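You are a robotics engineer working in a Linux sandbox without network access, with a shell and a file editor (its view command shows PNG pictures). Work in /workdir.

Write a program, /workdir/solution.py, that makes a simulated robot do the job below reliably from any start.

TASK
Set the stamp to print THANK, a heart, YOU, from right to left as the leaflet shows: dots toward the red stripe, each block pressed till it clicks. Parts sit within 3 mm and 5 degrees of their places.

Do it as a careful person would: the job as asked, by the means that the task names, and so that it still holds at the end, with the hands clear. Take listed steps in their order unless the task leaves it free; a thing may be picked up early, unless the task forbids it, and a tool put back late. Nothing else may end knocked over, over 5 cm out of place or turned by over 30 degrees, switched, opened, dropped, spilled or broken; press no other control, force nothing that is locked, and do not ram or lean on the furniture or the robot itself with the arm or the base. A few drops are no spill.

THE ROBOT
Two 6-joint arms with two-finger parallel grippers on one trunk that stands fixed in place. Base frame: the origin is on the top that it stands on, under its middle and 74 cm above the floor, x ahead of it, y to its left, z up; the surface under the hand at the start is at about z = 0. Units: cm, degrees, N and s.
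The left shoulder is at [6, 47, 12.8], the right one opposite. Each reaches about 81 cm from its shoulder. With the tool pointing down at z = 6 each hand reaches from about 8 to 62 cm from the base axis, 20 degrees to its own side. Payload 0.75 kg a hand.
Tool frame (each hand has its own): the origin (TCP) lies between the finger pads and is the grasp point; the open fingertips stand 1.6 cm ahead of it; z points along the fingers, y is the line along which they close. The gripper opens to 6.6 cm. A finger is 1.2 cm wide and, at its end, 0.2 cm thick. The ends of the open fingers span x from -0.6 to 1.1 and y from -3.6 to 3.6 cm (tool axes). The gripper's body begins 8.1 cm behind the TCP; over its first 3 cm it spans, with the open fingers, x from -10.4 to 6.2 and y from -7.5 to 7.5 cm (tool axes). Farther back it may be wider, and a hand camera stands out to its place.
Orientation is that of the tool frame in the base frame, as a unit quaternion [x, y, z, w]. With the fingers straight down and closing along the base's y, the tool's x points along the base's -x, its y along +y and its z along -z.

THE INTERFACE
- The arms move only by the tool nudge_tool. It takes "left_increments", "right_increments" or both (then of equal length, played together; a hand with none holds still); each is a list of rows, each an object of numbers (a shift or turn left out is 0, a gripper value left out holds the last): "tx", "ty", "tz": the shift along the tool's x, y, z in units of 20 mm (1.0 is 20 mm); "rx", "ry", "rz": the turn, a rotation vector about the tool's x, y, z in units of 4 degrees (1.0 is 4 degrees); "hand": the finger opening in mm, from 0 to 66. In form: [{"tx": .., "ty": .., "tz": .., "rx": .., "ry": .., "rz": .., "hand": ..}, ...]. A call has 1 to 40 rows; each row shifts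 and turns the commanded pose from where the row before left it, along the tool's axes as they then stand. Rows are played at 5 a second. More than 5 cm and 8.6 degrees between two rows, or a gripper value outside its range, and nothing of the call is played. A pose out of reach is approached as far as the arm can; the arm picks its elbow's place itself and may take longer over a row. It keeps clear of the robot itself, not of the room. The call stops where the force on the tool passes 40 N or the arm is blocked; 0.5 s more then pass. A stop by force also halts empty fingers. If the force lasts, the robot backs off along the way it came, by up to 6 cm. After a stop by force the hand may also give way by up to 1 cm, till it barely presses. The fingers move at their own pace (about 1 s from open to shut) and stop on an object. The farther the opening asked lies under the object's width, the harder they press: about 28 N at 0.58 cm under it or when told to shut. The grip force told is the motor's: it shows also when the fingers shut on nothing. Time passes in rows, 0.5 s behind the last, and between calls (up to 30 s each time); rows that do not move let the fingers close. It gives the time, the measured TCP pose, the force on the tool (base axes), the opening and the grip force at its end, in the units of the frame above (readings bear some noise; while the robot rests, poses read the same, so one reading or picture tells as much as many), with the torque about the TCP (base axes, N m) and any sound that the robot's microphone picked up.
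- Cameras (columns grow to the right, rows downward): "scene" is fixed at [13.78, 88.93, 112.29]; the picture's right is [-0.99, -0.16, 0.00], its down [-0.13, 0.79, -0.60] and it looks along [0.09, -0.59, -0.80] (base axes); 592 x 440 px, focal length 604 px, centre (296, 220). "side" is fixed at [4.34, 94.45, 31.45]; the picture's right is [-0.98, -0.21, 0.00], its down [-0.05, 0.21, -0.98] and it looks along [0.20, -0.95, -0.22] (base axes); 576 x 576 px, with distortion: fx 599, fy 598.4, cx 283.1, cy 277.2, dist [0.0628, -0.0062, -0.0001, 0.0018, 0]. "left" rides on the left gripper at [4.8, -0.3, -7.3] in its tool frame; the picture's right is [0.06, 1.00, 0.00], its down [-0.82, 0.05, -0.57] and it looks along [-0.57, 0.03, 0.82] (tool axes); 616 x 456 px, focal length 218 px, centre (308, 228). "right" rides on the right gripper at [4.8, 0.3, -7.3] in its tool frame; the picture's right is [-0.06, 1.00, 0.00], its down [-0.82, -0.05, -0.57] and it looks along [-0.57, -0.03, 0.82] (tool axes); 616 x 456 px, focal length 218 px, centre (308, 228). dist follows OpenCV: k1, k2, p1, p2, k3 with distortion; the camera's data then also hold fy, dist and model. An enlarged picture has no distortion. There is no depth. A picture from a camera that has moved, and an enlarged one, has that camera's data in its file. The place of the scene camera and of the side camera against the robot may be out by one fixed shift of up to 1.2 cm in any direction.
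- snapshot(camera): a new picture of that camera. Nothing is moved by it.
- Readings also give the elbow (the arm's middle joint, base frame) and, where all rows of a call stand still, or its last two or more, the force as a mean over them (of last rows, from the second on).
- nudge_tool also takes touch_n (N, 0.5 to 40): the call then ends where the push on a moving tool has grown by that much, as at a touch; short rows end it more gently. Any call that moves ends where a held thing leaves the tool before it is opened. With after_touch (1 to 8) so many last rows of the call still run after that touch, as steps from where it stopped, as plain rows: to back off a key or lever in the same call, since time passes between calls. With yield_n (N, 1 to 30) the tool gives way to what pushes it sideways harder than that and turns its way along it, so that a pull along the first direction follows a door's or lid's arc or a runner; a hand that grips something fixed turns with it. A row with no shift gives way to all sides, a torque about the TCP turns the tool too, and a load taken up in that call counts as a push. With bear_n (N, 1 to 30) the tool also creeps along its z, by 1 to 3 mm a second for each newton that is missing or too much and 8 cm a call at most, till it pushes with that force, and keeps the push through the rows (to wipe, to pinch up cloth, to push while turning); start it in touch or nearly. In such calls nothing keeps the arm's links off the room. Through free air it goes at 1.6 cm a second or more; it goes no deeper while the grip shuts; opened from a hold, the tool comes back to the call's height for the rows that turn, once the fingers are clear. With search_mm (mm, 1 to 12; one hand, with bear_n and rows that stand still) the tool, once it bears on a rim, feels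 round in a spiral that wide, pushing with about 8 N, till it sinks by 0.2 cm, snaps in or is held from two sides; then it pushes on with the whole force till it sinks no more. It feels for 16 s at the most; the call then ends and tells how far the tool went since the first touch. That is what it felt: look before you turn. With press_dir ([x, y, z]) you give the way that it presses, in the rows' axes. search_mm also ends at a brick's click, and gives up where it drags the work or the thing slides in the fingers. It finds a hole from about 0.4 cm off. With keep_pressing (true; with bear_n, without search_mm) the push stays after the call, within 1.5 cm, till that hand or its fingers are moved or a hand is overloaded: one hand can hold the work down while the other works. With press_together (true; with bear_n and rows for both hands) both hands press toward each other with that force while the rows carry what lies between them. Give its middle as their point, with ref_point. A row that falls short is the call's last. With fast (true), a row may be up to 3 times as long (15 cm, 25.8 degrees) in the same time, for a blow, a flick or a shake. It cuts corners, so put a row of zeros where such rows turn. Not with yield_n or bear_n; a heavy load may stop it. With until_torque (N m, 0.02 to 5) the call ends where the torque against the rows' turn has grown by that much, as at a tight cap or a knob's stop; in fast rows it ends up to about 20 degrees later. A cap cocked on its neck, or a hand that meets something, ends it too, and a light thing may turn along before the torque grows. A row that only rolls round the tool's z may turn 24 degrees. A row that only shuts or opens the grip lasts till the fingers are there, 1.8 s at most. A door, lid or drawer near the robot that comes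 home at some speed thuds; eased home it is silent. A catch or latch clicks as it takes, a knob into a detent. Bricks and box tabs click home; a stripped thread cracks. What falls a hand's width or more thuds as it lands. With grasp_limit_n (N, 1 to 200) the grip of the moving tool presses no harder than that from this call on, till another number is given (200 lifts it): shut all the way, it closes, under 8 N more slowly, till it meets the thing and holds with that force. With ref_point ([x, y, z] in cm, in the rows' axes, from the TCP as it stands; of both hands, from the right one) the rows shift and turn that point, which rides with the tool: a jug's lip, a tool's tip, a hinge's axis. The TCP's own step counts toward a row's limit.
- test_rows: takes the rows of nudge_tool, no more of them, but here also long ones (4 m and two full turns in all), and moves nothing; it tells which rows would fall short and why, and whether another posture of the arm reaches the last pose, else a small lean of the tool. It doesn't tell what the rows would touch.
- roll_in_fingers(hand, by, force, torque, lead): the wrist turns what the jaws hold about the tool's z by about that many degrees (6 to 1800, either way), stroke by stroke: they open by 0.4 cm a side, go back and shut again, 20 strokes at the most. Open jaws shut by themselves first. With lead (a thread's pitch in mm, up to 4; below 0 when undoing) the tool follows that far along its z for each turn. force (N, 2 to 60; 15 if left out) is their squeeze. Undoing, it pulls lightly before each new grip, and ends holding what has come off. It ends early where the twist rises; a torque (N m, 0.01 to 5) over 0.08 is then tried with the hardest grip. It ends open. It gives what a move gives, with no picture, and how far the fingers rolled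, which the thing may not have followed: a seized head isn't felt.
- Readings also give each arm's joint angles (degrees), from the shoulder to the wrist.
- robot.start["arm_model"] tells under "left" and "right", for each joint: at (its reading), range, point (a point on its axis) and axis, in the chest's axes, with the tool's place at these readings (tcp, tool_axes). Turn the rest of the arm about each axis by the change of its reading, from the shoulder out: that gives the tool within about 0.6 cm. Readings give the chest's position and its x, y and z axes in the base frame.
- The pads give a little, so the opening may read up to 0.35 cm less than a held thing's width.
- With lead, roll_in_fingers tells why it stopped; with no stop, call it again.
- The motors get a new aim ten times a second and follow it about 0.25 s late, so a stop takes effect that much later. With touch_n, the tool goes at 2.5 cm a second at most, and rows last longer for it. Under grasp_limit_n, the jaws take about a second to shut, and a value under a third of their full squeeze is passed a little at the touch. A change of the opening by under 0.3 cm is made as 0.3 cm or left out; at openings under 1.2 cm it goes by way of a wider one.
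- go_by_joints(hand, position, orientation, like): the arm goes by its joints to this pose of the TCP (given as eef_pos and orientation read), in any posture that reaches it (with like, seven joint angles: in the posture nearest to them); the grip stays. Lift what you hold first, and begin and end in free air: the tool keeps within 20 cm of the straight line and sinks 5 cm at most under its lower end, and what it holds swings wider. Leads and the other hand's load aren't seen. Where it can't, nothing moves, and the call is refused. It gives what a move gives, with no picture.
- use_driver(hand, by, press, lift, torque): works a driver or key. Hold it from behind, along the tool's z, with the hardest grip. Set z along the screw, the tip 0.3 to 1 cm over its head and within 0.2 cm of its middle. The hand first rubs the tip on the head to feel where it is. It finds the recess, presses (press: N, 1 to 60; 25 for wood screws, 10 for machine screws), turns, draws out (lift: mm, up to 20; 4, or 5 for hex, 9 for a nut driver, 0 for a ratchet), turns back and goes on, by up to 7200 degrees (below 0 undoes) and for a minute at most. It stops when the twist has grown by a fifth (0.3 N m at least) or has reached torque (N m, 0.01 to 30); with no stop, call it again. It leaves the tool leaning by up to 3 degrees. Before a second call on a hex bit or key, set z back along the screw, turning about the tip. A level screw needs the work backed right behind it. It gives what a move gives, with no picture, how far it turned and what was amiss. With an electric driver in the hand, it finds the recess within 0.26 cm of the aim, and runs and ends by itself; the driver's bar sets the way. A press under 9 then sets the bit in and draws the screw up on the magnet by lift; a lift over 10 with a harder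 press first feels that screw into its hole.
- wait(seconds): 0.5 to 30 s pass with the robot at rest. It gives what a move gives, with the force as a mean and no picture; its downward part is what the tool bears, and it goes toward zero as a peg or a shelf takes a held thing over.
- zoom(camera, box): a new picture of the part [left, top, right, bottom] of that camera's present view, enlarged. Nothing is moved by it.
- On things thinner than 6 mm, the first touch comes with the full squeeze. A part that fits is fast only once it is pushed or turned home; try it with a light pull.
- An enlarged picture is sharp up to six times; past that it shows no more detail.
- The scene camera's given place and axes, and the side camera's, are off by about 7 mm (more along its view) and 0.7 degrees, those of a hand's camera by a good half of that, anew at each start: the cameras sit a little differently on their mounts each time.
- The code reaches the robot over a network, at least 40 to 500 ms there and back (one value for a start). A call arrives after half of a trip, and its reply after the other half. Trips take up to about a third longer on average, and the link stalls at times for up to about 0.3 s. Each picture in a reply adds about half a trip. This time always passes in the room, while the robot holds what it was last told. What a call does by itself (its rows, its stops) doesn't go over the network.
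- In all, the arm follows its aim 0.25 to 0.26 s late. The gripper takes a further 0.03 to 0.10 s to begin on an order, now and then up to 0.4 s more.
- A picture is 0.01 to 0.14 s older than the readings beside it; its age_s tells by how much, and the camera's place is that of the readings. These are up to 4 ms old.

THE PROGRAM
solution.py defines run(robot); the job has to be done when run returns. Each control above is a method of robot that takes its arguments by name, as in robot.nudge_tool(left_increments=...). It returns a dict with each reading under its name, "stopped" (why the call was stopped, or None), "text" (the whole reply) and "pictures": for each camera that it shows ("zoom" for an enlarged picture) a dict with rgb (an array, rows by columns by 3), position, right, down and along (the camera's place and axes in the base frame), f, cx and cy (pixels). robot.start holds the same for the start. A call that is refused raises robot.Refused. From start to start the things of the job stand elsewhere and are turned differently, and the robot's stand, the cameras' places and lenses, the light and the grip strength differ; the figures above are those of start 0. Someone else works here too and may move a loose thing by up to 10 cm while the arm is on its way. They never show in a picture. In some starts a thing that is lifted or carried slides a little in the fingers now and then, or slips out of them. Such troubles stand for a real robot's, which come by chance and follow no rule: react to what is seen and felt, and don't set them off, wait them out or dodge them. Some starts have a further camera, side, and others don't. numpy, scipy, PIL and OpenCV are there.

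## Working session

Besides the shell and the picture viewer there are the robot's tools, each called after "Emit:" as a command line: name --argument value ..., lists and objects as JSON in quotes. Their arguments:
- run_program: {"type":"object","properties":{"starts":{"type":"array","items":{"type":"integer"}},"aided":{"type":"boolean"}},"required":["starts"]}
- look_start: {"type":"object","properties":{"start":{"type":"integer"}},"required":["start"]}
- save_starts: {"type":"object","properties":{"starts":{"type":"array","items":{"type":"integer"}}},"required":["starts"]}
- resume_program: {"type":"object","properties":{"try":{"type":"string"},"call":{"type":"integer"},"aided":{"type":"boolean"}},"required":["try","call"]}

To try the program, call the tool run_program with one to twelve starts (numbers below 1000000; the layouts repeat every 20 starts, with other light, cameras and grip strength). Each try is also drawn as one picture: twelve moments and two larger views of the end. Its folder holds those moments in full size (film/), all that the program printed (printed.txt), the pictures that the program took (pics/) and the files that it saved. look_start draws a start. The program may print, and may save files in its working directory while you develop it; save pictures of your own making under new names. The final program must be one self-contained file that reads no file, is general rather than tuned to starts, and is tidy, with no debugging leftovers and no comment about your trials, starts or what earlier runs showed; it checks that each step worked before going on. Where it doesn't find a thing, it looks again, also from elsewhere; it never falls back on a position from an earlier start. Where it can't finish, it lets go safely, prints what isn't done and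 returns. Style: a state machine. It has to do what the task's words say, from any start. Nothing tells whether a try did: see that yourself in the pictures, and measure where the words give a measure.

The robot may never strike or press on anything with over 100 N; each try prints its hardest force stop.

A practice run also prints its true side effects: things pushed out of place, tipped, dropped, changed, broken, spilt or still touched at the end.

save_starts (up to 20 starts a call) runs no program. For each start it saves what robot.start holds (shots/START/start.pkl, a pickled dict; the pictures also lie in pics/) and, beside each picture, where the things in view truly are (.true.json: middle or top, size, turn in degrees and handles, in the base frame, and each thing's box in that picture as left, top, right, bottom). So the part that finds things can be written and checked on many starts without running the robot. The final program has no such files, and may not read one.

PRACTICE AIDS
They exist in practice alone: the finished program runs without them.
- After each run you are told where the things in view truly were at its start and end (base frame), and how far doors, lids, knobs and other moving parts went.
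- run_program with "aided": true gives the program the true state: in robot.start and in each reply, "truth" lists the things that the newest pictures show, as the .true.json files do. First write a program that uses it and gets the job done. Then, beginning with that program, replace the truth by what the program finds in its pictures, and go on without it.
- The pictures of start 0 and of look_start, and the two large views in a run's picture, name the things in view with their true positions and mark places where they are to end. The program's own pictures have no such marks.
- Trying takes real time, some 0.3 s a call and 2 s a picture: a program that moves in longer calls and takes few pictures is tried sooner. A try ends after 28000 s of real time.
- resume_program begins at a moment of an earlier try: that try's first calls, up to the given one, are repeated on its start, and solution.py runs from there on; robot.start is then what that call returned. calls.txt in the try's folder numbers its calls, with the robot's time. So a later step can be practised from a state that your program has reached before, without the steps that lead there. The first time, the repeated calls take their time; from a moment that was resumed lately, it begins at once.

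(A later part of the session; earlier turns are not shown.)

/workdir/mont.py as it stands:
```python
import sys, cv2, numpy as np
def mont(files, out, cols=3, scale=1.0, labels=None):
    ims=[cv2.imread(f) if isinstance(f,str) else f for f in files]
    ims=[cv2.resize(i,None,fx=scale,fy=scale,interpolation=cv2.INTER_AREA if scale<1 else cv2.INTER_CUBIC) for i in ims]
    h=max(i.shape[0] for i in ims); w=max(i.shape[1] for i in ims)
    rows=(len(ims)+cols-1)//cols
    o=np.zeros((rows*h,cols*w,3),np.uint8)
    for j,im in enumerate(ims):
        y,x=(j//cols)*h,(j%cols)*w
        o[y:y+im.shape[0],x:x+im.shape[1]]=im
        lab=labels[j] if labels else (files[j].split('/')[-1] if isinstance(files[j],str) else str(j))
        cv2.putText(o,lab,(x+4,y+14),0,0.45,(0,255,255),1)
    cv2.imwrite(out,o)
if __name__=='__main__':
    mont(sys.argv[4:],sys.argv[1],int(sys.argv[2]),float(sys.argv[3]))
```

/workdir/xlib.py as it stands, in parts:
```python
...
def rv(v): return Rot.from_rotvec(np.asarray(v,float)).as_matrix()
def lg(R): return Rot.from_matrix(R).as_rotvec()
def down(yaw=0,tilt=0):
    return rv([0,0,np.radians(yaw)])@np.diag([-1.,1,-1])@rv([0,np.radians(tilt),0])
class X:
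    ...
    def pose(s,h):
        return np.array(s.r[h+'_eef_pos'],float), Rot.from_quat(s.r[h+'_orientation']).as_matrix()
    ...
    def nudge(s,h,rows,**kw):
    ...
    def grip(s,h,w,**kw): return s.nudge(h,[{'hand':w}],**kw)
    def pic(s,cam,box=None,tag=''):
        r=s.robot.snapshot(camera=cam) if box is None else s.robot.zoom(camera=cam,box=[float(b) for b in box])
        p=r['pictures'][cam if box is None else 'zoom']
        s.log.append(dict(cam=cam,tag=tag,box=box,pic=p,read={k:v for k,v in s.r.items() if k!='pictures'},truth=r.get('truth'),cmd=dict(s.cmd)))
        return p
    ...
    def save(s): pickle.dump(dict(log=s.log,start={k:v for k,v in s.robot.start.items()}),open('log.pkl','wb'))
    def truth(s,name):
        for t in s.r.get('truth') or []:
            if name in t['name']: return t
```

View /workdir/v/a.png

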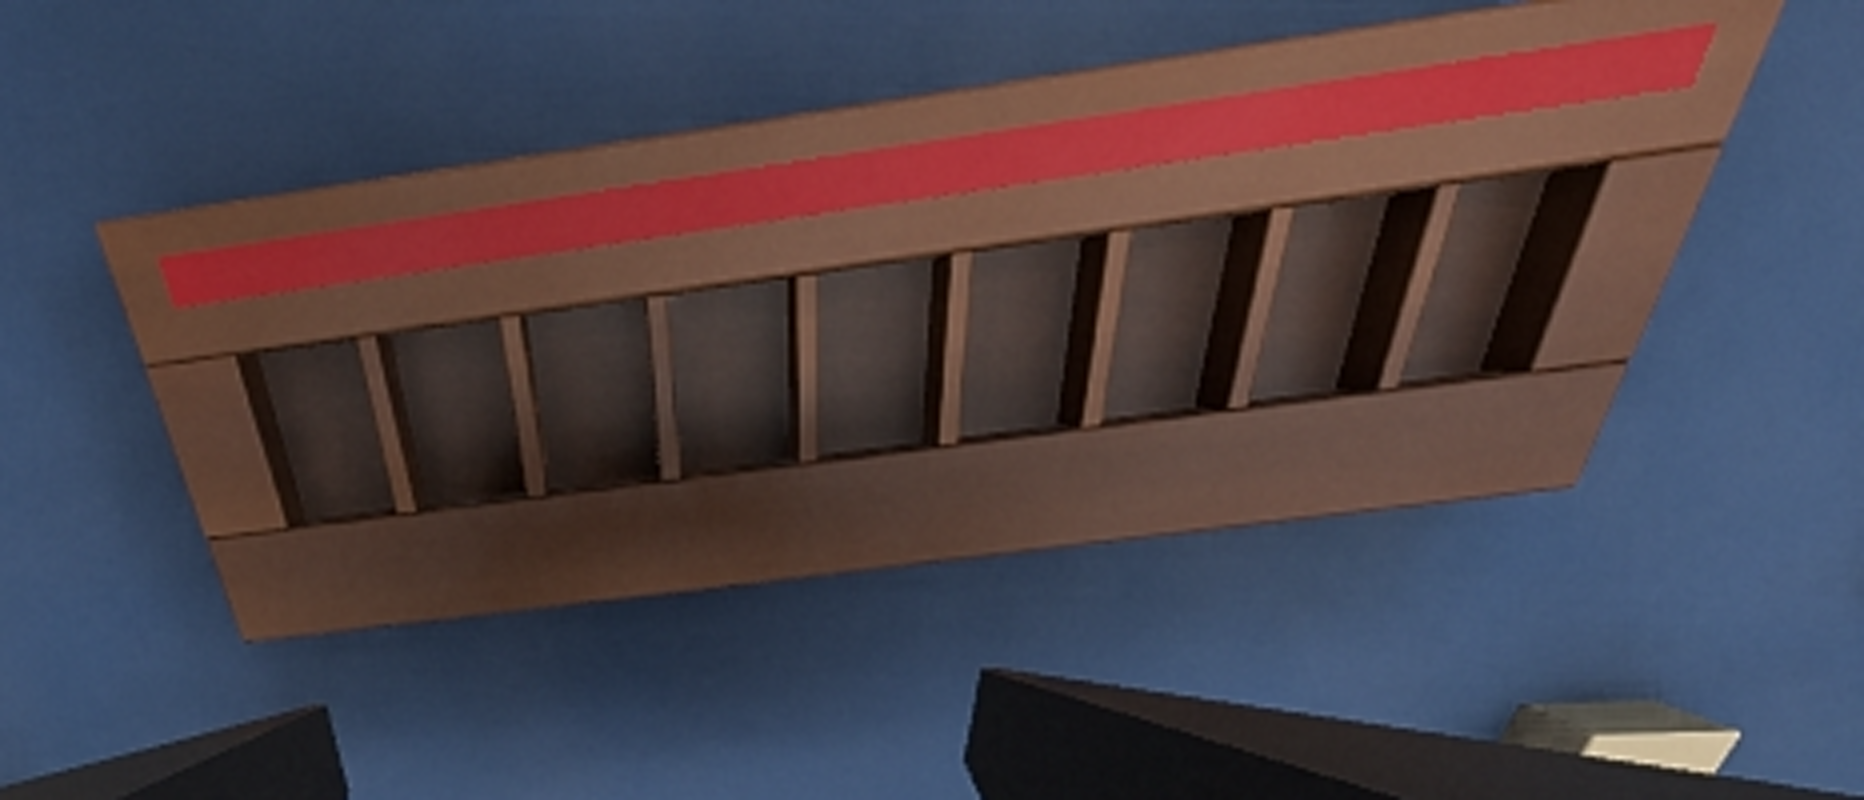

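```bash
cd /workdir; cat > /tmp/b.py <<'E'
import pickle, numpy as np, cv2
from scipy.optimize import least_squares
from scipy.spatial.transform import Rotation as Rot
L=pickle.load(open('runs/003_start9/log.pkl','rb'))['log']
def cam(p): return np.array([p['right'],p['down'],p['along']]).T, p['position']
p=L[0]['pic']
R,t=cam(p)
def proj(P,R,t,p):
    c=(np.asarray(P,float)-t)@R
    return np.stack([p['cx']+p['f']*c[...,0]/c[...,2],p['cy']+p['f']*c[...,1]/c[...,2]],-1)
px=np.array([[97,222],[245,641],[1577,486],[148,366],[209,539],[1722,142],[1628,360],[159,257],[175,309],[1717,22],[1694,85],
 [236,355],[287,527],[1612,161],[1533,369],[1549,171],[1482,372],[360,336],[378,334],[1437,186],[1458,183],[950,252],[972,250]])/4+[150,0]
def model(g):
    a,sl,s0,s1,e,d,w,pit=g
    return np.array([[-3,-11.2,0],[3,-11.2,0],[3,11.2,0],[-a,-11.2,0],[a,-11.2,0],[-a,11.2,0],[a,11.2,0],[-s1,-sl,0],[-s0,-sl,0],[-s1,sl,0],[-s0,sl,0],
     [-a,-e,0],[a,-e,0],[-a,e,0],[a,e,0],[-a,e,-d],[a,e,-d],[-a,-3.5*pit-w,0],[-a,-3.5*pit+w,0],[-a,3.5*pit-w,0],[-a,3.5*pit+w,0],[-a,.5*pit-w,0],[-a,.5*pit+w,0]])+[23,-7,3]
def res(x): return (proj(model(x[6:]),Rot.from_rotvec(x[:3]).as_matrix()@R,t+x[3:6],p)-px).ravel()
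s=least_squares(res,[0]*6+[1.25,10.4,1.8,2.4,9.8,1.2,.15,2.2])
print(np.degrees(s.x[:3]),s.x[3:6],s.x[6:],np.round(s.fun,1))
E
python3 /tmp/b.py
```

```text
[ 0.31533897  2.23657163 -2.86118591] [ 1.05096678 -0.52851271 -0.30085093] [ 1.23850775 10.50003709  1.90933491  2.51483954  9.81346364  0.96559378
  0.14355858  2.19797689] [ 0.3  0.2  0.   0.2 -0.2  0.3  0.1  0.1 -0.1 -0.3 -0.1  0.5  0.6 -0.3
 -0.2  0.1 -0.1 -0.3  0.2  0.  -0.4  0.1 -0.3 -0.2  0.1  0.2 -0.1 -0.4
 -0.2  0.6  0.3  0.2 -0.3 -0.4 -0.   0.1  0.1 -0.  -0.2 -0.4  0.1 -0.5
  0.3  0.2 -0.1  0. ]
```

```bash
cd /workdir; cat >> xlib.py <<'E'
def ik(h,p,R):
    """canonical joints: azimuth, shoulder, elbow, forearm roll, wrist pitch, tool roll"""
    S=np.array([6,47 if h=='left' else -47,12.8]); w=np.array(p)-19.97*R[:,2]-S
    az=np.arctan2(w[1],w[0]); r=np.hypot(w[0],w[1]); d=np.linalg.norm(w)
    if d>59.5 or d<12: return None
    a,b=30.59,30.0
    up=np.arctan2(w[2],r)+np.arccos((a*a+d*d-b*b)/(2*a*d)); fo=np.arctan2(w[2],r)-np.arccos((b*b+d*d-a*a)/(2*b*d))
    F=rv([0,0,az])@rv([0,-fo,0]); M=F.T@R@np.array([[0,0,-1.],[0,1,0],[1,0,0]]).T.T
    z=F.T@R[:,2]; q5=np.arccos(z[0]); q4=np.arctan2(z[1],-z[2])
    G=F@rv([q4,0,0])@rv([0,q5,0]); y=G.T@R[:,1]; q6=np.arctan2(y[2],y[1])
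    q2=np.pi/2-up-np.radians(11.23)
    return np.degrees([az,q2,np.pi/2-q2-fo,q4,q5,q6])
def tool(yaw,tv):
    return rv([np.radians(tv[0]),np.radians(tv[1]),0])@down(yaw)
def goto(x,h,p,yaw,tv,hand=None):
    st=x.__dict__.setdefault('st',{}); y0,t0=st.get(h,(0,np.zeros(2))); p0,Rc=x.cmd[h]; p=np.array(p,float); tv=np.array(tv,float)
    n=int(max(2,np.linalg.norm(p-p0)/2.5,(abs(yaw-y0)+np.linalg.norm(tv-t0))/7))+1
    rows=[];pc=p0
    for i in range(1,n+1):
        f=i/n; pn=p0+(p-p0)*f; Rn=tool(y0+(yaw-y0)*f,t0+(tv-t0)*f)
        d=Rc.T@(pn-pc)/2; a=np.degrees(lg(Rc.T@Rn))/4
        rows.append({k:float(v) for k,v in zip(['tx','ty','tz','rx','ry','rz'],[*d,*a])}); pc,Rc=pn,Rn
    if hand is not None: rows[0]['hand']=hand
    st[h]=(yaw,tv)
    return x.nudge(h,rows+[{'tx':0.0}])
E
cat > body.py <<'E'
def run(robot):
    x=X(robot); t=time.time(); rng=np.random.default_rng(1)
    H=np.array(x.truth('holder')['centre'])
    park={'left':[30,40,25],'right':[30,-40,25]}
    for h in park: goto(x,h,park[h],0,[0,0])
    v=x.pic('scene','' or None,'scene')
    for h in park:
        for w in (66,40,24,0):
            x.grip(h,w); v=x.pic(h,tag='finger'); x.pic(h,[205,110,411,262],'fingerzoom')
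        x.grip(h,66)
        n=0
        while n<36:
            yaw=rng.uniform(-180,180); ta=rng.uniform(0,2*np.pi); tv=rng.choice([0,0,25,45])*np.array([np.cos(ta),np.sin(ta)])
            R=tool(yaw,tv)
            look=R@np.array([-.3,0,.95])
            if look[2]>-.5: continue
            cam=H+[rng.uniform(-2,2),rng.uniform(-6,6),1]-look*rng.uniform(17,30)
            p=cam-R@[4.8,0,-7.3]
            q=ik(h,p,R)
            if q is None or p[2]<9 or p[0]<14 or (p-20*R[:,2])[0]>H[0]+16 or (p-20*R[:,2])[0]<14 or not(25<q[4]<120) or abs(q[3])>80 or q[2]<20: continue
            if abs(yaw-q[0])>160: continue
            goto(x,h,p,yaw,tv); print('   ik',np.round(q,1))
            x.pic(h,tag='holder'); n+=1
        goto(x,h,park[h],0,[0,0])
    x.save(); print(time.time()-t)
E
cat xlib.py body.py > solution.py
```

```text
(no output)
```

Emit:
run_program --starts '[9,3,13]' --aided true

```text
start 9: the program ran to its end; ended at 329 s after 175 calls; force stops 0; side effects: none; picture: runs/004_start9/film.png
truly, at the start (base frame, cm): letter a block middle [27.5, 20.7, 2.3], turned -90.0 degrees; heart type block middle [32.0, 8.3, 1.7], turned -93.0 degrees; letter k block middle [10.2, 17.2, 0.9], turned 86.0 degrees; letter n block middle [13.3, 1.6, 1.3], turned -105.0 degrees; letter h block middle [30.9, -25.9, 1.7], turned 24.0 degrees; letter o block middle [31.9, -31.6, 1.7], turned -55.0 degrees; letter t block middle [28.6, -39.1, 1.7], turned 91.0 degrees; letter u block middle [17.0, -25.3, 1.7], turned 166.0 degrees; letter y block middle [22.9, -40.8, 1.7], turned -103.0 degrees; letter v block middle [20.0, -29.5, 2.3], turned -90.0 degrees; brown type holder middle [23.0, -7.0, 1.9], turned -90.0 degrees; blue project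 board middle [31.5, -7.0, 0.4], turned -90.0 degrees; stamp leaflet middle [59.5, -15.8, 13.3], turned -91.0 degrees; letter e block middle [27.5, 15.5, 2.3], turned -90.0 degrees
truly, at the end (base frame, cm): letter a block middle [27.5, 20.7, 2.3], turned -90.0 degrees; heart type block middle [32.0, 8.3, 1.7], turned -93.0 degrees; letter k block middle [10.2, 17.2, 0.9], turned 86.0 degrees; letter n block middle [13.3, 1.6, 1.3], turned -105.0 degrees; letter h block middle [30.9, -25.9, 1.7], turned 24.0 degrees; letter o block middle [31.9, -31.6, 1.7], turned -55.0 degrees; letter t block middle [28.6, -39.1, 1.7], turned 91.0 degrees; letter u block middle [17.0, -25.3, 1.7], turned 166.0 degrees; letter y block middle [22.9, -40.8, 1.7], turned -103.0 degrees; letter v block middle [20.0, -29.5, 2.3], turned -90.0 degrees; letter e block middle [27.5, 15.5, 2.3], turned -90.0 degrees; letter l block middle [20.0, 15.5, 2.3], turned -90.0 degrees; brown type holder middle [23.0, -7.0, 1.9], turned -90.0 degrees; blue project board middle [31.5, -7.0, 0.4], turned -90.0 degrees; stamp leaflet middle [59.5, -15.8, 13.3], turned -91.0 degrees
 4.9, 0.0, 84.1, -0.5, 91.9, 78.5]  
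   ik [72.4  3.7 84.7  0.  91.7 78.6]
290.8 right cmd [21.44 -6.85 15.73] read [21.19 -7.   15.36] err [-0.25 -0.15 -0.37] [-0.9 -0.3  0.2] F [-4.4, -9.8, -2.9] w 6.59 0.0 j [69.5, 15.0, 0.0, 84.5, -0.6, 81.5, -34.8]  
   ik [ 69.   14.7  84.2   0.   81.1 -35.2]
293.2 right cmd [26.68 -8.53 18.95] read [26.55 -8.65 18.59] err [-0.13 -0.12 -0.36] [-0.7 -0.  -0.3] F [-4.5, -9.4, -4.2] w 6.59 0.0 j [62.0, 15.5, 0.0, 77.4, -0.3, 87.7, -81.9]  
   ik [ 61.7  15.4  77.    0.   87.7 -82.3]
298.2 right cmd [18.71 -6.99 20.18] read [19.01 -6.87 19.35] err [ 0.3   0.12 -0.83] [-1.3 -0.   0.2] F [1.7, 4.0, -0.3] w 6.59 0.0 j [72.2, 13.1, 0.0, 79.4, -0.4, 88.6, 59.7]  
   ik [72.4 11.8 79.7  0.  88.5 60. ]
301.9 right cmd [21.65 -7.04 11.82] read [21.58 -6.85 11.19] err [-0.07  0.19 -0.63] [-1.1  0.1  0.1] F [1.3, 9.2, -0.2] w 6.59 0.1 j [70.3, 3.9, 0.0, 111.5, -4.9, 41.0, 5.1]  
   ik [ 69.9   2.6 112.3  -4.2  40.4   4.4]
306.1 right cmd [19.71 -8.57 22.13] read [19.88 -8.83 21.72] err [ 0.17 -0.26 -0.41] [-0.8 -0.3 -0.1] F [-2.4, -9.6, -5.3] w 6.59 0.1 j [70.3, 9.5, 0.0, 79.9, -0.5, 91.3, 81.1]  
   ik [70.4  9.5 79.2  0.  91.3 81.2]
308.2 right cmd [ 21.38 -12.5   15.07] read [ 21.35 -12.24  14.52] err [-0.03  0.26 -0.55] [-0.8 -0.1  0.1] F [2.7, 9.7, 1.2] w 6.59 0.1 j [66.4, 6.3, 0.0, 98.2, -0.5, 76.3, 77.7]  
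   ik [66.   5.2 98.5  0.  76.3 77.4]
311.6 right cmd [ 21.93 -17.81  13.  ] read [ 21.97 -17.54  12.8 ] err [ 0.04  0.27 -0.2 ] [-0.6 -0.2  0.3] F [4.5, 5.8, -0.2] w 6.59 0.1 j [40.5, -13.2, 0.0, 136.1, 56.0, 46.4, 45.7]  
   ik [ 39.9 -13.9 136.7  56.7  46.8  45.1]
314.9 right cmd [19.87 -7.54 21.01] read [19.94 -7.74 20.66] err [ 0.07 -0.2  -0.35] [-0.5 -0.  -0.1] F [-2.9, -10.7, -4.7] w 6.59 0.1 j [70.6, 11.5, 0.0, 79.3, -0.2, 89.7, 93.1]  
   ik [70.6 11.5 78.6  0.  89.9 93.1]
319.7 right cmd [ 21.97 -13.42  16.11] read [ 22.02 -13.14  15.64] err [ 0.05  0.28 -0.47] [-0.9 -0.3  0. ] F [3.4, 10.1, 1.9] w 6.59 0.1 j [65.0, 4.8, 0.0, 98.0, -0.6, 78.0, -36.1]  
   ik [ 64.6   3.6  98.5   0.   77.9 -36.6]
322.7 right cmd [26.49 -4.57 17.49] read [26.34 -4.64 17.11] err [-0.15 -0.07 -0.38] [-0.8 -0.1 -0.2] F [-6.0, -11.4, -4.1] w 6.59 0.0 j [64.5, 23.1, 0.0, 68.7, -0.5, 88.8, -95.2]  
   ik [ 64.2  22.8  68.5   0.   88.7 -95.7]
328.5 right cmd [ 30. -40.  25.] read [ 30.05 -39.81  24.81] err [ 0.05  0.19 -0.19] [-0.   0.3  0.3] F [3.4, 1.7, -0.2] w 6.59 0.1 j [16.6, -20.1, 0.0, 106.7, 0.1, 93.8, 16.2]  
231.20827269554138

start 3: the program ran to its end; ended at 323 s after 175 calls; force stops 0; side effects: none; picture: runs/004_start3/film.png
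truly, at the start (base frame, cm): letter a block middle [22.5, 25.7, 2.3], turned -90.0 degrees; heart type block middle [22.5, 15.3, 2.3], turned -90.0 degrees; letter k block middle [5.0, 24.4, 0.9], turned -180.0 degrees; letter n block middle [6.0, 8.0, 0.9], turned -158.0 degrees; letter h block middle [26.5, -14.3, 1.7], turned -10.0 degrees; letter o block middle [26.9, -26.7, 1.7], turned 12.0 degrees; letter t block middle [29.1, -32.8, 1.7], turned 91.0 degrees; letter u block middle [17.6, -20.2, 1.7], turned -58.0 degrees; letter y block middle [10.6, -29.0, 1.7], turned -176.0 degrees; blue project board middle [26.5, -2.0, 0.4], turned -90.0 degrees; stamp leaflet middle [56.7, -3.9, 13.3], turned -94.0 degrees; brown type holder middle [18.0, -2.0, 1.9], turned -90.0 degrees; letter e block middle [22.5, 20.5, 2.3], turned -90.0 degrees; letter v block middle [15.0, -24.5, 2.3], turned -90.0 degrees; letter l block middle [15.0, 20.5, 2.3], turned -90.0 degrees
truly, at the end (base frame, cm): letter a block middle [22.5, 25.7, 2.3], turned -90.0 degrees; heart type block middle [22.5, 15.3, 2.3], turned -90.0 degrees; letter k block middle [5.0, 24.4, 0.9], turned -180.0 degrees; letter n block middle [6.0, 8.0, 0.9], turned -158.0 degrees; letter h block middle [26.5, -14.3, 1.7], turned -10.0 degrees; letter o block middle [26.9, -26.7, 1.7], turned 12.0 degrees; letter t block middle [29.1, -32.8, 1.7], turned 91.0 degrees; letter u block middle [17.6, -20.2, 1.7], turned -58.0 degrees; letter y block middle [10.6, -29.0, 1.7], turned -176.0 degrees; letter e block middle [22.5, 20.5, 2.3], turned -90.0 degrees; letter v block middle [15.0, -24.5, 2.3], turned -90.0 degrees; letter l block middle [15.0, 20.5, 2.3], turned -90.0 degrees
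.0, 25.3, 72.6, 90.0]  
   ik [63.2 18.  86.2 25.8 73.  89.6]
272.9 right cmd [23.68 -2.82 23.14] read [23.87 -3.01 22.95] err [ 0.19 -0.19 -0.19] [-0.4 -0.4 -1. ] F [-5.6, -13.5, -5.7] w 6.56 0.1 j [68.1, 25.0, 0.0, 54.6, -0.5, 100.7, -95.2]  
   ik [ 68.2  25.1  54.    0.  100.9 -96. ]
275.7 right cmd [17.6  -7.02 22.63] read [17.95 -6.74 22.02] err [ 0.35  0.28 -0.61] [-0.7 -0.2  0.1] F [3.9, 11.9, 3.0] w 6.56 0.0 j [73.6, 12.4, 0.0, 75.4, -0.4, 93.0, -27.8]  
   ik [ 73.8  11.2  75.9   0.   92.9 -27.5]
281.6 right cmd [17.04  1.88 12.43] read [17.41  1.66 12.07] err [ 0.37 -0.22 -0.36] [-0.6 -0.3  0. ] F [-2.8, -11.3, -2.5] w 6.56 0.1 j [77.0, 30.6, 0.0, 66.3, -0.4, 83.7, 136.7]  
   ik [ 77.3  30.3  66.    0.   83.7 137. ]
289.6 right cmd [20.89 -9.61 11.13] read [20.85 -9.33 10.67] err [-0.04  0.28 -0.46] [-0.4  0.2  0.1] F [3.4, 7.7, 0.2] w 6.56 0.1 j [57.9, -3.6, 0.0, 131.0, 61.3, 25.1, -131.6]  
   ik [  57.5   -4.6  131.3   61.    25.5 -131.4]
294.7 right cmd [14.07 -5.03 22.13] read [14.3  -5.19 21.7 ] err [ 0.23 -0.16 -0.43] [-0.5 -0.3  0. ] F [-1.2, -11.8, -5.2] w 6.56 0.0 j [79.0, 13.5, 0.0, 74.5, -0.4, 92.5, 32.7]  
   ik [79.1 13.5 73.7  0.  92.9 33. ]
299.9 right cmd [24.68  0.26 17.58] read [24.66  0.28 17.21] err [-0.02  0.02 -0.37] [-0.1 -0.3  0.4] F [-10.0, -15.2, -5.1] w 6.56 0.0 j [60.0, 41.2, 0.0, 41.3, 23.1, 107.6, 140.6]  
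   ik [ 59.8  41.2  40.8  23.6 108.1 141. ]
304.3 right cmd [17.31 -5.21 14.39] read [17.65 -5.   13.48] err [ 0.34  0.21 -0.91] [-0.7 -0.2 -0.8] F [2.2, 12.1, 0.6] w 6.56 0.0 j [74.6, 17.0, 0.0, 85.1, -0.3, 78.5, 63.8]  
   ik [74.9 15.7 85.3  0.  79.  63.3]
307.8 right cmd [17.62 -2.64 18.63] read [17.89 -2.87 18.15] err [ 0.27 -0.23 -0.48] [-0.7 -0.2  0.2] F [-2.7, -11.7, -3.7] w 6.56 0.0 j [75.1, 20.1, 0.0, 71.4, -0.3, 89.0, 146.0]  
   ik [ 75.3  20.   70.7   0.   89.3 146.4]
313.6 right cmd [18.44 -4.8  14.51] read [18.48 -4.51 13.63] err [ 0.04  0.29 -0.88] [-1.  -0.1 -0.1] F [3.9, 12.1, 0.3] w 6.56 0.1 j [73.8, 18.5, 0.0, 82.5, -0.4, 79.9, -22.8]  
   ik [ 73.6  17.   83.1   0.   79.9 -23.2]
316.7 right cmd [20.87 -1.95 17.48] read [20.75 -2.05 17.08] err [-0.12 -0.1  -0.4 ] [-0.5 -0.3 -0.2] F [-3.4, -7.7, -2.2] w 6.56 0.0 j [72.1, 23.5, 0.0, 68.2, -0.5, 88.6, -94.4]  
   ik [ 71.7  23.5  67.4   0.   89.1 -94.8]
322.6 right cmd [ 30. -40.  25.] read [ 29.96 -39.81  24.2 ] err [-0.04  0.19 -0.8 ] [0.5 1.  0.7] F [-0.3, 0.6, -3.8] w 6.56 0.0 j [16.1, -20.0, 0.0, 107.9, 0.8, 93.0, 15.4]  
232.1227457523346

start 13: the program ran to its end; ended at 358 s after 175 calls; force stops 0; side effects: none; picture: runs/004_start13/film.png
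truly, at the start (base frame, cm): letter a block middle [32.5, 30.7, 2.3], turned -90.0 degrees; heart type block middle [37.0, 14.0, 1.7], turned 143.0 degrees; letter k block middle [20.1, 29.8, 1.7], turned 164.0 degrees; letter n block middle [20.3, 11.2, 1.7], turned -166.0 degrees; letter h block middle [37.5, -14.8, 1.7], turned 1.0 degrees; letter o block middle [33.6, -20.2, 1.7], turned 157.0 degrees; letter t block middle [39.4, -31.4, 1.7], turned 129.0 degrees; letter u block middle [27.7, -12.7, 1.7], turned 41.0 degrees; letter y block middle [24.3, -32.0, 1.7], turned -109.0 degrees; letter v block middle [25.0, -19.5, 2.3], turned -90.0 degrees; brown type holder middle [28.0, 3.0, 1.9], turned -90.0 degrees; blue project board middle [36.5, 3.0, 0.4], turned -90.0 degrees; letter e block middle [32.5, 25.5, 2.3], turned -90.0 degrees; letter l block middle [25.0, 25.5, 2.3], turned -90.0 degrees; stamp leaflet middle [67.5, 1.9, 13.3], turned -91.0 degrees
truly, at the end (base frame, cm): letter a block middle [32.5, 30.7, 2.3], turned -90.0 degrees; heart type block middle [37.0, 14.0, 1.7], turned 143.0 degrees; letter k block middle [20.1, 29.8, 1.7], turned 164.0 degrees; letter n block middle [20.3, 11.2, 1.7], turned -166.0 degrees; letter h block middle [37.5, -14.8, 1.7], turned 1.0 degrees; letter o block middle [33.6, -20.2, 1.7], turned 157.0 degrees; letter t block middle [39.4, -31.4, 1.7], turned 129.0 degrees; letter u block middle [27.7, -12.7, 1.7], turned 41.0 degrees; letter y block middle [24.3, -32.0, 1.7], turned -109.0 degrees; letter e block middle [32.5, 25.5, 2.3], turned -90.0 degrees; letter l block middle [25.0, 25.5, 2.3], turned -90.0 degrees; letter v block middle [25.0, -19.5, 2.3], turned -90.0 degrees; brown type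 holder middle [28.0, 3.0, 1.9], turned -90.0 degrees
.9]  
   ik [ 69.   32.7  43.3   0.  104.   22.8]
315.0 right cmd [27.31 -0.21 14.39] read [ 2.715e+01 -2.000e-02  1.501e+01] err [-0.16  0.19  0.62] [ 0.3 -0.7  1.1] F [0.4, 2.3, 3.6] w 6.59 0.0 j [66.0, 33.1, 0.0, 56.4, -0.5, 90.1, 53.3]  
   ik [65.5 33.2 57.3  0.  89.5 53.9]
318.9 right cmd [28.44  0.2  14.51] read [28.22  0.19 14.7 ] err [-0.22 -0.01  0.19] [-0.6 -0.2  0.4] F [-7.3, -13.3, -3.6] w 6.59 0.1 j [65.0, 35.7, 0.0, 52.4, -0.5, 92.4, -32.2]  
   ik [ 64.6  35.5  53.2   0.   91.4 -32.2]
322.7 right cmd [ 29.21 -16.38  14.92] read [ 29.46 -16.22  14.9 ] err [ 0.25  0.16 -0.02] [-0.3  0.   0.3] F [5.8, 4.8, -0.5] w 6.59 0.0 j [32.3, -0.9, 0.0, 118.3, 51.5, 59.3, -50.6]  
   ik [ 32.3  -1.6 119.2  52.   58.8 -50.7]
326.5 right cmd [24.62  0.92 17.07] read [24.82  0.6  17.15] err [ 0.2  -0.32  0.08] [-0.3 -0.2  0.6] F [-5.2, -14.3, -4.2] w 6.59 0.0 j [68.5, 33.1, 0.0, 52.2, -0.3, 94.9, 51.9]  
   ik [68.8 33.5 51.8  0.  94.8 52.8]
330.4 right cmd [27.    3.85 14.22] read [26.77  3.94 14.3 ] err [-0.23  0.09  0.08] [-0.5 -0.5  1. ] F [-7.4, -16.6, -4.1] w 6.59 0.1 j [68.0, 45.0, 0.0, 36.3, -0.6, 98.9, 138.3]  
   ik [ 67.6  44.6  37.3   0.   98.1 139. ]
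336.4 right cmd [28.29 -0.85 19.94] read [28.27 -0.46 19.1 ] err [-0.02  0.39 -0.84] [-1.1 -0.   0.5] F [4.9, 12.1, 1.3] w 6.59 0.0 j [64.7, 36.1, 0.0, 43.3, -0.6, 101.6, -28.4]  
   ik [ 64.2  34.2  45.    0.  100.8 -28.2]
339.9 right cmd [29.82 -0.12 18.06] read [29.78  0.24 17.42] err [-0.04  0.36 -0.64] [-1.5  0.1  0.6] F [6.0, 12.4, 1.3] w 6.59 0.3 j [59.3, 19.9, 0.0, 76.3, 11.7, 63.1, -87.8]  
   ik [ 58.8  18.4  77.8  12.7  61.9 -88.2]
346.2 right cmd [22.46 -0.91 23.26] read [22.69 -1.02 23.34] err [ 0.23 -0.11  0.08] [-0.4 -0.6  0.4] F [-4.2, -13.4, -6.5] w 6.59 0.0 j [70.3, 29.3, 0.0, 46.6, -0.6, 104.2, 76.0]  
   ik [ 70.3  29.1  47.2   0.  103.7  76.6]
350.6 right cmd [26.44  3.15 15.73] read [26.13  3.21 15.89] err [-0.31  0.06  0.16] [-0.5 -0.5  0.1] F [-6.7, -15.7, -4.6] w 6.59 0.1 j [68.4, 42.2, 0.0, 38.5, -0.7, 99.5, -36.1]  
   ik [ 67.8  42.   39.2   0.   98.8 -36.4]
353.8 right cmd [24.09 -6.16 12.27] read [24.52 -6.2  11.89] err [ 0.43 -0.04 -0.38] [-1.  -0.5  0.1] F [4.9, 8.6, -0.4] w 6.59 0.0 j [72.0, 8.2, 0.0, 104.6, -19.5, 48.7, 22.2]  
   ik [ 72.3   7.3 105.1 -18.9  48.2  22.5]
358.1 right cmd [ 30. -40.  25.] read [ 29.87 -39.88  24.91] err [-0.13  0.12 -0.09] [0.6 0.  0.6] F [-6.3, -0.1, -5.1] w 6.59 0.1 j [16.2, -20.7, 0.0, 107.0, 0.6, 93.6, 15.6]  
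246.58924436569214
```

```bash
cd /workdir; ls runs
```

```text
002_start9
003_start9
004_start13
004_start3
004_start9
```

```bash
cd /workdir
cat > v0.py <<'E'
import numpy as np, cv2
from scipy.spatial.transform import Rotation as Rot
def rv(v): return cv2.Rodrigues(np.asarray(v,float).reshape(3))[0]
def lg(R): return Rot.from_matrix(R).as_rotvec()
def frame(R=np.eye(3),p=(0,0,0)):
    T=np.eye(4); T[:3,:3]=R; T[:3,3]=p; return T
def apply(T,P): return np.asarray(P,float)@T[:3,:3].T+T[:3,3]
inv=np.linalg.inv
class View:
    def __init__(s,pic):
        s.rgb=pic['rgb'].astype(np.float32)
        u,_,vt=np.linalg.svd(np.column_stack([pic['right'],pic['down'],pic['along']]))
        s.pose=frame(u@vt,pic['position']); s.f=pic['f']; s.c=np.array([pic['cx'],pic['cy']])-.5
        s.size=np.array(s.rgb.shape[1::-1])
    def project(s,P):
        c=(np.asarray(P,float)-s.pose[:3,3])@s.pose[:3,:3]
        return s.c+s.f*c[...,:2]/np.maximum(c[...,2:],1e-3)
    def sample(s,uv,img=None):
        img=s.rgb if img is None else img
        m=uv.reshape(uv.shape[0],-1,2).astype(np.float32)
        return cv2.remap(img,m,None,cv2.INTER_LINEAR,borderMode=cv2.BORDER_REPLICATE).reshape(uv.shape[:-1]+img.shape[2:])
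def holder_edges(eye,fine):
    E=[]
    def rect(x,y0,y1,z,w,sg=1):
        E.extend([((-x,y0,z),(x,y0,z),(0,-sg,0),w),((-x,y1,z),(x,y1,z),(0,sg,0),w),((-x,y0,z),(-x,y1,z),(-sg,0,0),w),((x,y0,z),(x,y1,z),(sg,0,0),w)])
    rect(10.5,-2.5,-1.9,0,(-1,1,0))
    for s in(-1,1):
        z=-2.2 if s*eye[1]>3 else 0
        E.append(((-11.2,3*s,z),(11.2,3*s,z),(0,s,0),(-1,0,1)))
        z=-2.2 if s*eye[0]>11.2 else 0
        E.append(((11.2*s,-3,z),(11.2*s,3,z),(s,0,0),(-1,0,1)))
    if fine:
        for k in range(9):
            c=(4-k)*2.2; w=(-.5,-.3,-.2)
            for s in(-1,1):
                E.append(((c+s*.95,-1.1,0),(c+s*.95,1.1,0),(-s,0,0),w))
                E.append(((c-.8,s*1.25,0),(c+.8,s*1.25,0),(0,-s,0),w))
    return E
def fit(view,T,edges,reaches,dbg=None):
    for reach in reaches:
        eye=apply(inv(T),view.pose[:3,3]); P=[];D=[];O=[];W=[];I=[]
        for i,(a,b,o,w) in enumerate(edges(eye,reach<8)):
            a=np.array(a,float);b=np.array(b,float); n=max(4,int(np.linalg.norm(b-a)/.35))
            f=(np.arange(n)+.5)/n; P.append(a+f[:,None]*(b-a)); D.append(np.tile((b-a)/np.linalg.norm(b-a),(n,1))); O.append(np.tile(o,(n,1))); W.append(np.tile(w,(n,1))); I.append([i]*n)
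        P,D,O,W,I=map(np.concatenate,(P,D,O,W,I))
        uv=view.project(apply(T,P)); t=view.project(apply(T,P+.01*D))-uv; t/=np.linalg.norm(t,axis=1)[:,None]+1e-9
        n=t[:,::-1]*[1,-1]; n*=np.sign(((view.project(apply(T,P+.01*O))-uv)*n).sum(1))[:,None]
        s=np.arange(-reach-1,reach+1.01,.5)
        prof=view.sample(uv[:,None,None]+s[None,:,None,None]*n[:,None,None]+np.array([-1.5,0,1.5])[None,None,:,None]*t[:,None,None]).mean(2)
        g=(prof[:,4:]-prof[:,:-4])/((prof[:,4:]+prof[:,:-4])/2+8) if reach>=8 else (prof[:,4:]-prof[:,:-4])/(prof.mean(1,keepdims=True)+8)
        r=(g*W[:,None]).sum(2); k=r.argmax(1); ii=np.arange(len(k)); kk=np.clip(k,1,r.shape[1]-2)
        a,b,c=r[ii,kk-1],r[ii,kk],r[ii,kk+1]; off=s[2:-2][kk]+.25*(a-c)/np.minimum(a-2*b+c,-1e-6)
        q=uv+off[:,None]*n
        ok=(k==kk)&(b>.15)&(q>2).all(1)&(q<view.size-3).all(1)
        for it in range(6):
            X=apply(T,P[ok]); c=(X-view.pose[:3,3])@view.pose[:3,:3]
            e=((view.project(X)-q[ok])*n[ok]).sum(1)
            J=(view.f/c[:,2:]*np.column_stack([n[ok],-(n[ok]*c[:,:2]).sum(1)/c[:,2]]))@view.pose[:3,:3].T
            J=np.hstack([np.cross(X-T[:3,3],J),J]); sc=max(.5,reach/(2+it)); w=1/(1+(e/sc)**2)**2
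            H=J.T@(J*w[:,None])+np.diag([300.]*3+[1]*3)*sc**2
            d=-np.linalg.solve(H,J.T@(w*e)); T=frame(rv(d[:3])@T[:3,:3],T[:3,3]+d[3:])
    if dbg is not None: dbg.update(q=q[ok],e=e,I=I[ok],uv=view.project(apply(T,P)),H=H,n=len(P))
    return T,(np.abs(e)<1).sum(),np.median(np.abs(e))
E
cat > /tmp/c.py <<'E'
import sys; sys.path.insert(0,'/workdir')
from v0 import *; import pickle, mont
out={}
for st in (9,3,13):
    D=pickle.load(open(f'runs/004_start{st}/log.pkl','rb')); ims=[];res=[]
    H=[t for t in D['start']['truth'] if 'holder' in t['name']][0]['centre']
    T0=frame(rv([0,0,-np.pi/2]),[H[0],H[1],3])
    for e in D['log']:
        if e['tag']!='holder': continue
        v=View(e['pic']); best=None
        for dx in (0,-1,1):
            dbg={}; T,n,m=fit(v,T0@frame(p=[dx,0,0]),holder_edges,[30,20,12,8,5,3,2,2],dbg)
            if best is None or n>best[1]: best=(T,n,m,dbg)
        T,n,m,dbg=best
        im=e['pic']['rgb'][:,:,::-1].copy()
        for u in dbg['uv']: cv2.circle(im,tuple(np.clip(u,-1e4,1e4).round().astype(int).tolist()),1,(0,255,0),-1)
        ims.append(im); C=T0@inv(T)@v.pose
        res.append(dict(hand=e['cam'],read=v.pose,true=C,n=n,m=m,H=dbg['H'],r=e['read'],cmd=e['cmd']))
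    print(st,[r['n'].item() for r in res], np.round(np.median([r['m'] for r in res]),2))
    mont.mont(ims[::6],f'v/h{st}.jpg',4,.7); out[st]=res
pickle.dump(out,open('/tmp/poses.pkl','wb'))
E
python3 /tmp/c.py
```

```text
9 [460, 433, 441, 395, 453, 460, 443, 466, 380, 427, 468, 463, 391, 444, 438, 466, 466, 328, 469, 422, 460, 368, 403, 466, 385, 462, 459, 425, 466, 447, 348, 468, 340, 466, 426, 466, 338, 457, 458, 389, 427, 377, 445, 440, 435, 326, 358, 456, 460, 466, 452, 405, 470, 470, 470, 411, 466, 444, 456, 415, 354, 454, 405, 430, 443, 309, 439, 463, 452, 451, 466, 466] 0.11
3 [465, 443, 398, 465, 397, 436, 436, 465, 391, 465, 451, 385, 464, 367, 441, 466, 426, 358, 406, 431, 350, 463, 465, 423, 432, 408, 436, 466, 443, 437, 466, 350, 398, 301, 465, 465, 450, 380, 371, 468, 468, 461, 407, 429, 470, 466, 417, 405, 422, 322, 458, 377, 450, 390, 455, 469, 287, 455, 359, 315, 404, 413, 439, 465, 373, 423, 426, 448, 455, 392, 466, 412] 0.13
13 [470, 433, 451, 384, 457, 287, 462, 430, 441, 466, 458, 387, 451, 450, 394, 464, 350, 469, 431, 466, 470, 465, 458, 376, 465, 439, 363, 466, 365, 467, 466, 441, 462, 439, 424, 394, 462, 439, 466, 363, 462, 468, 451, 434, 460, 452, 436, 450, 438, 453, 432, 370, 419, 412, 454, 469, 365, 341, 425, 466, 325, 449, 429, 436, 470, 431, 451, 465, 433, 460, 366, 354] 0.11
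```

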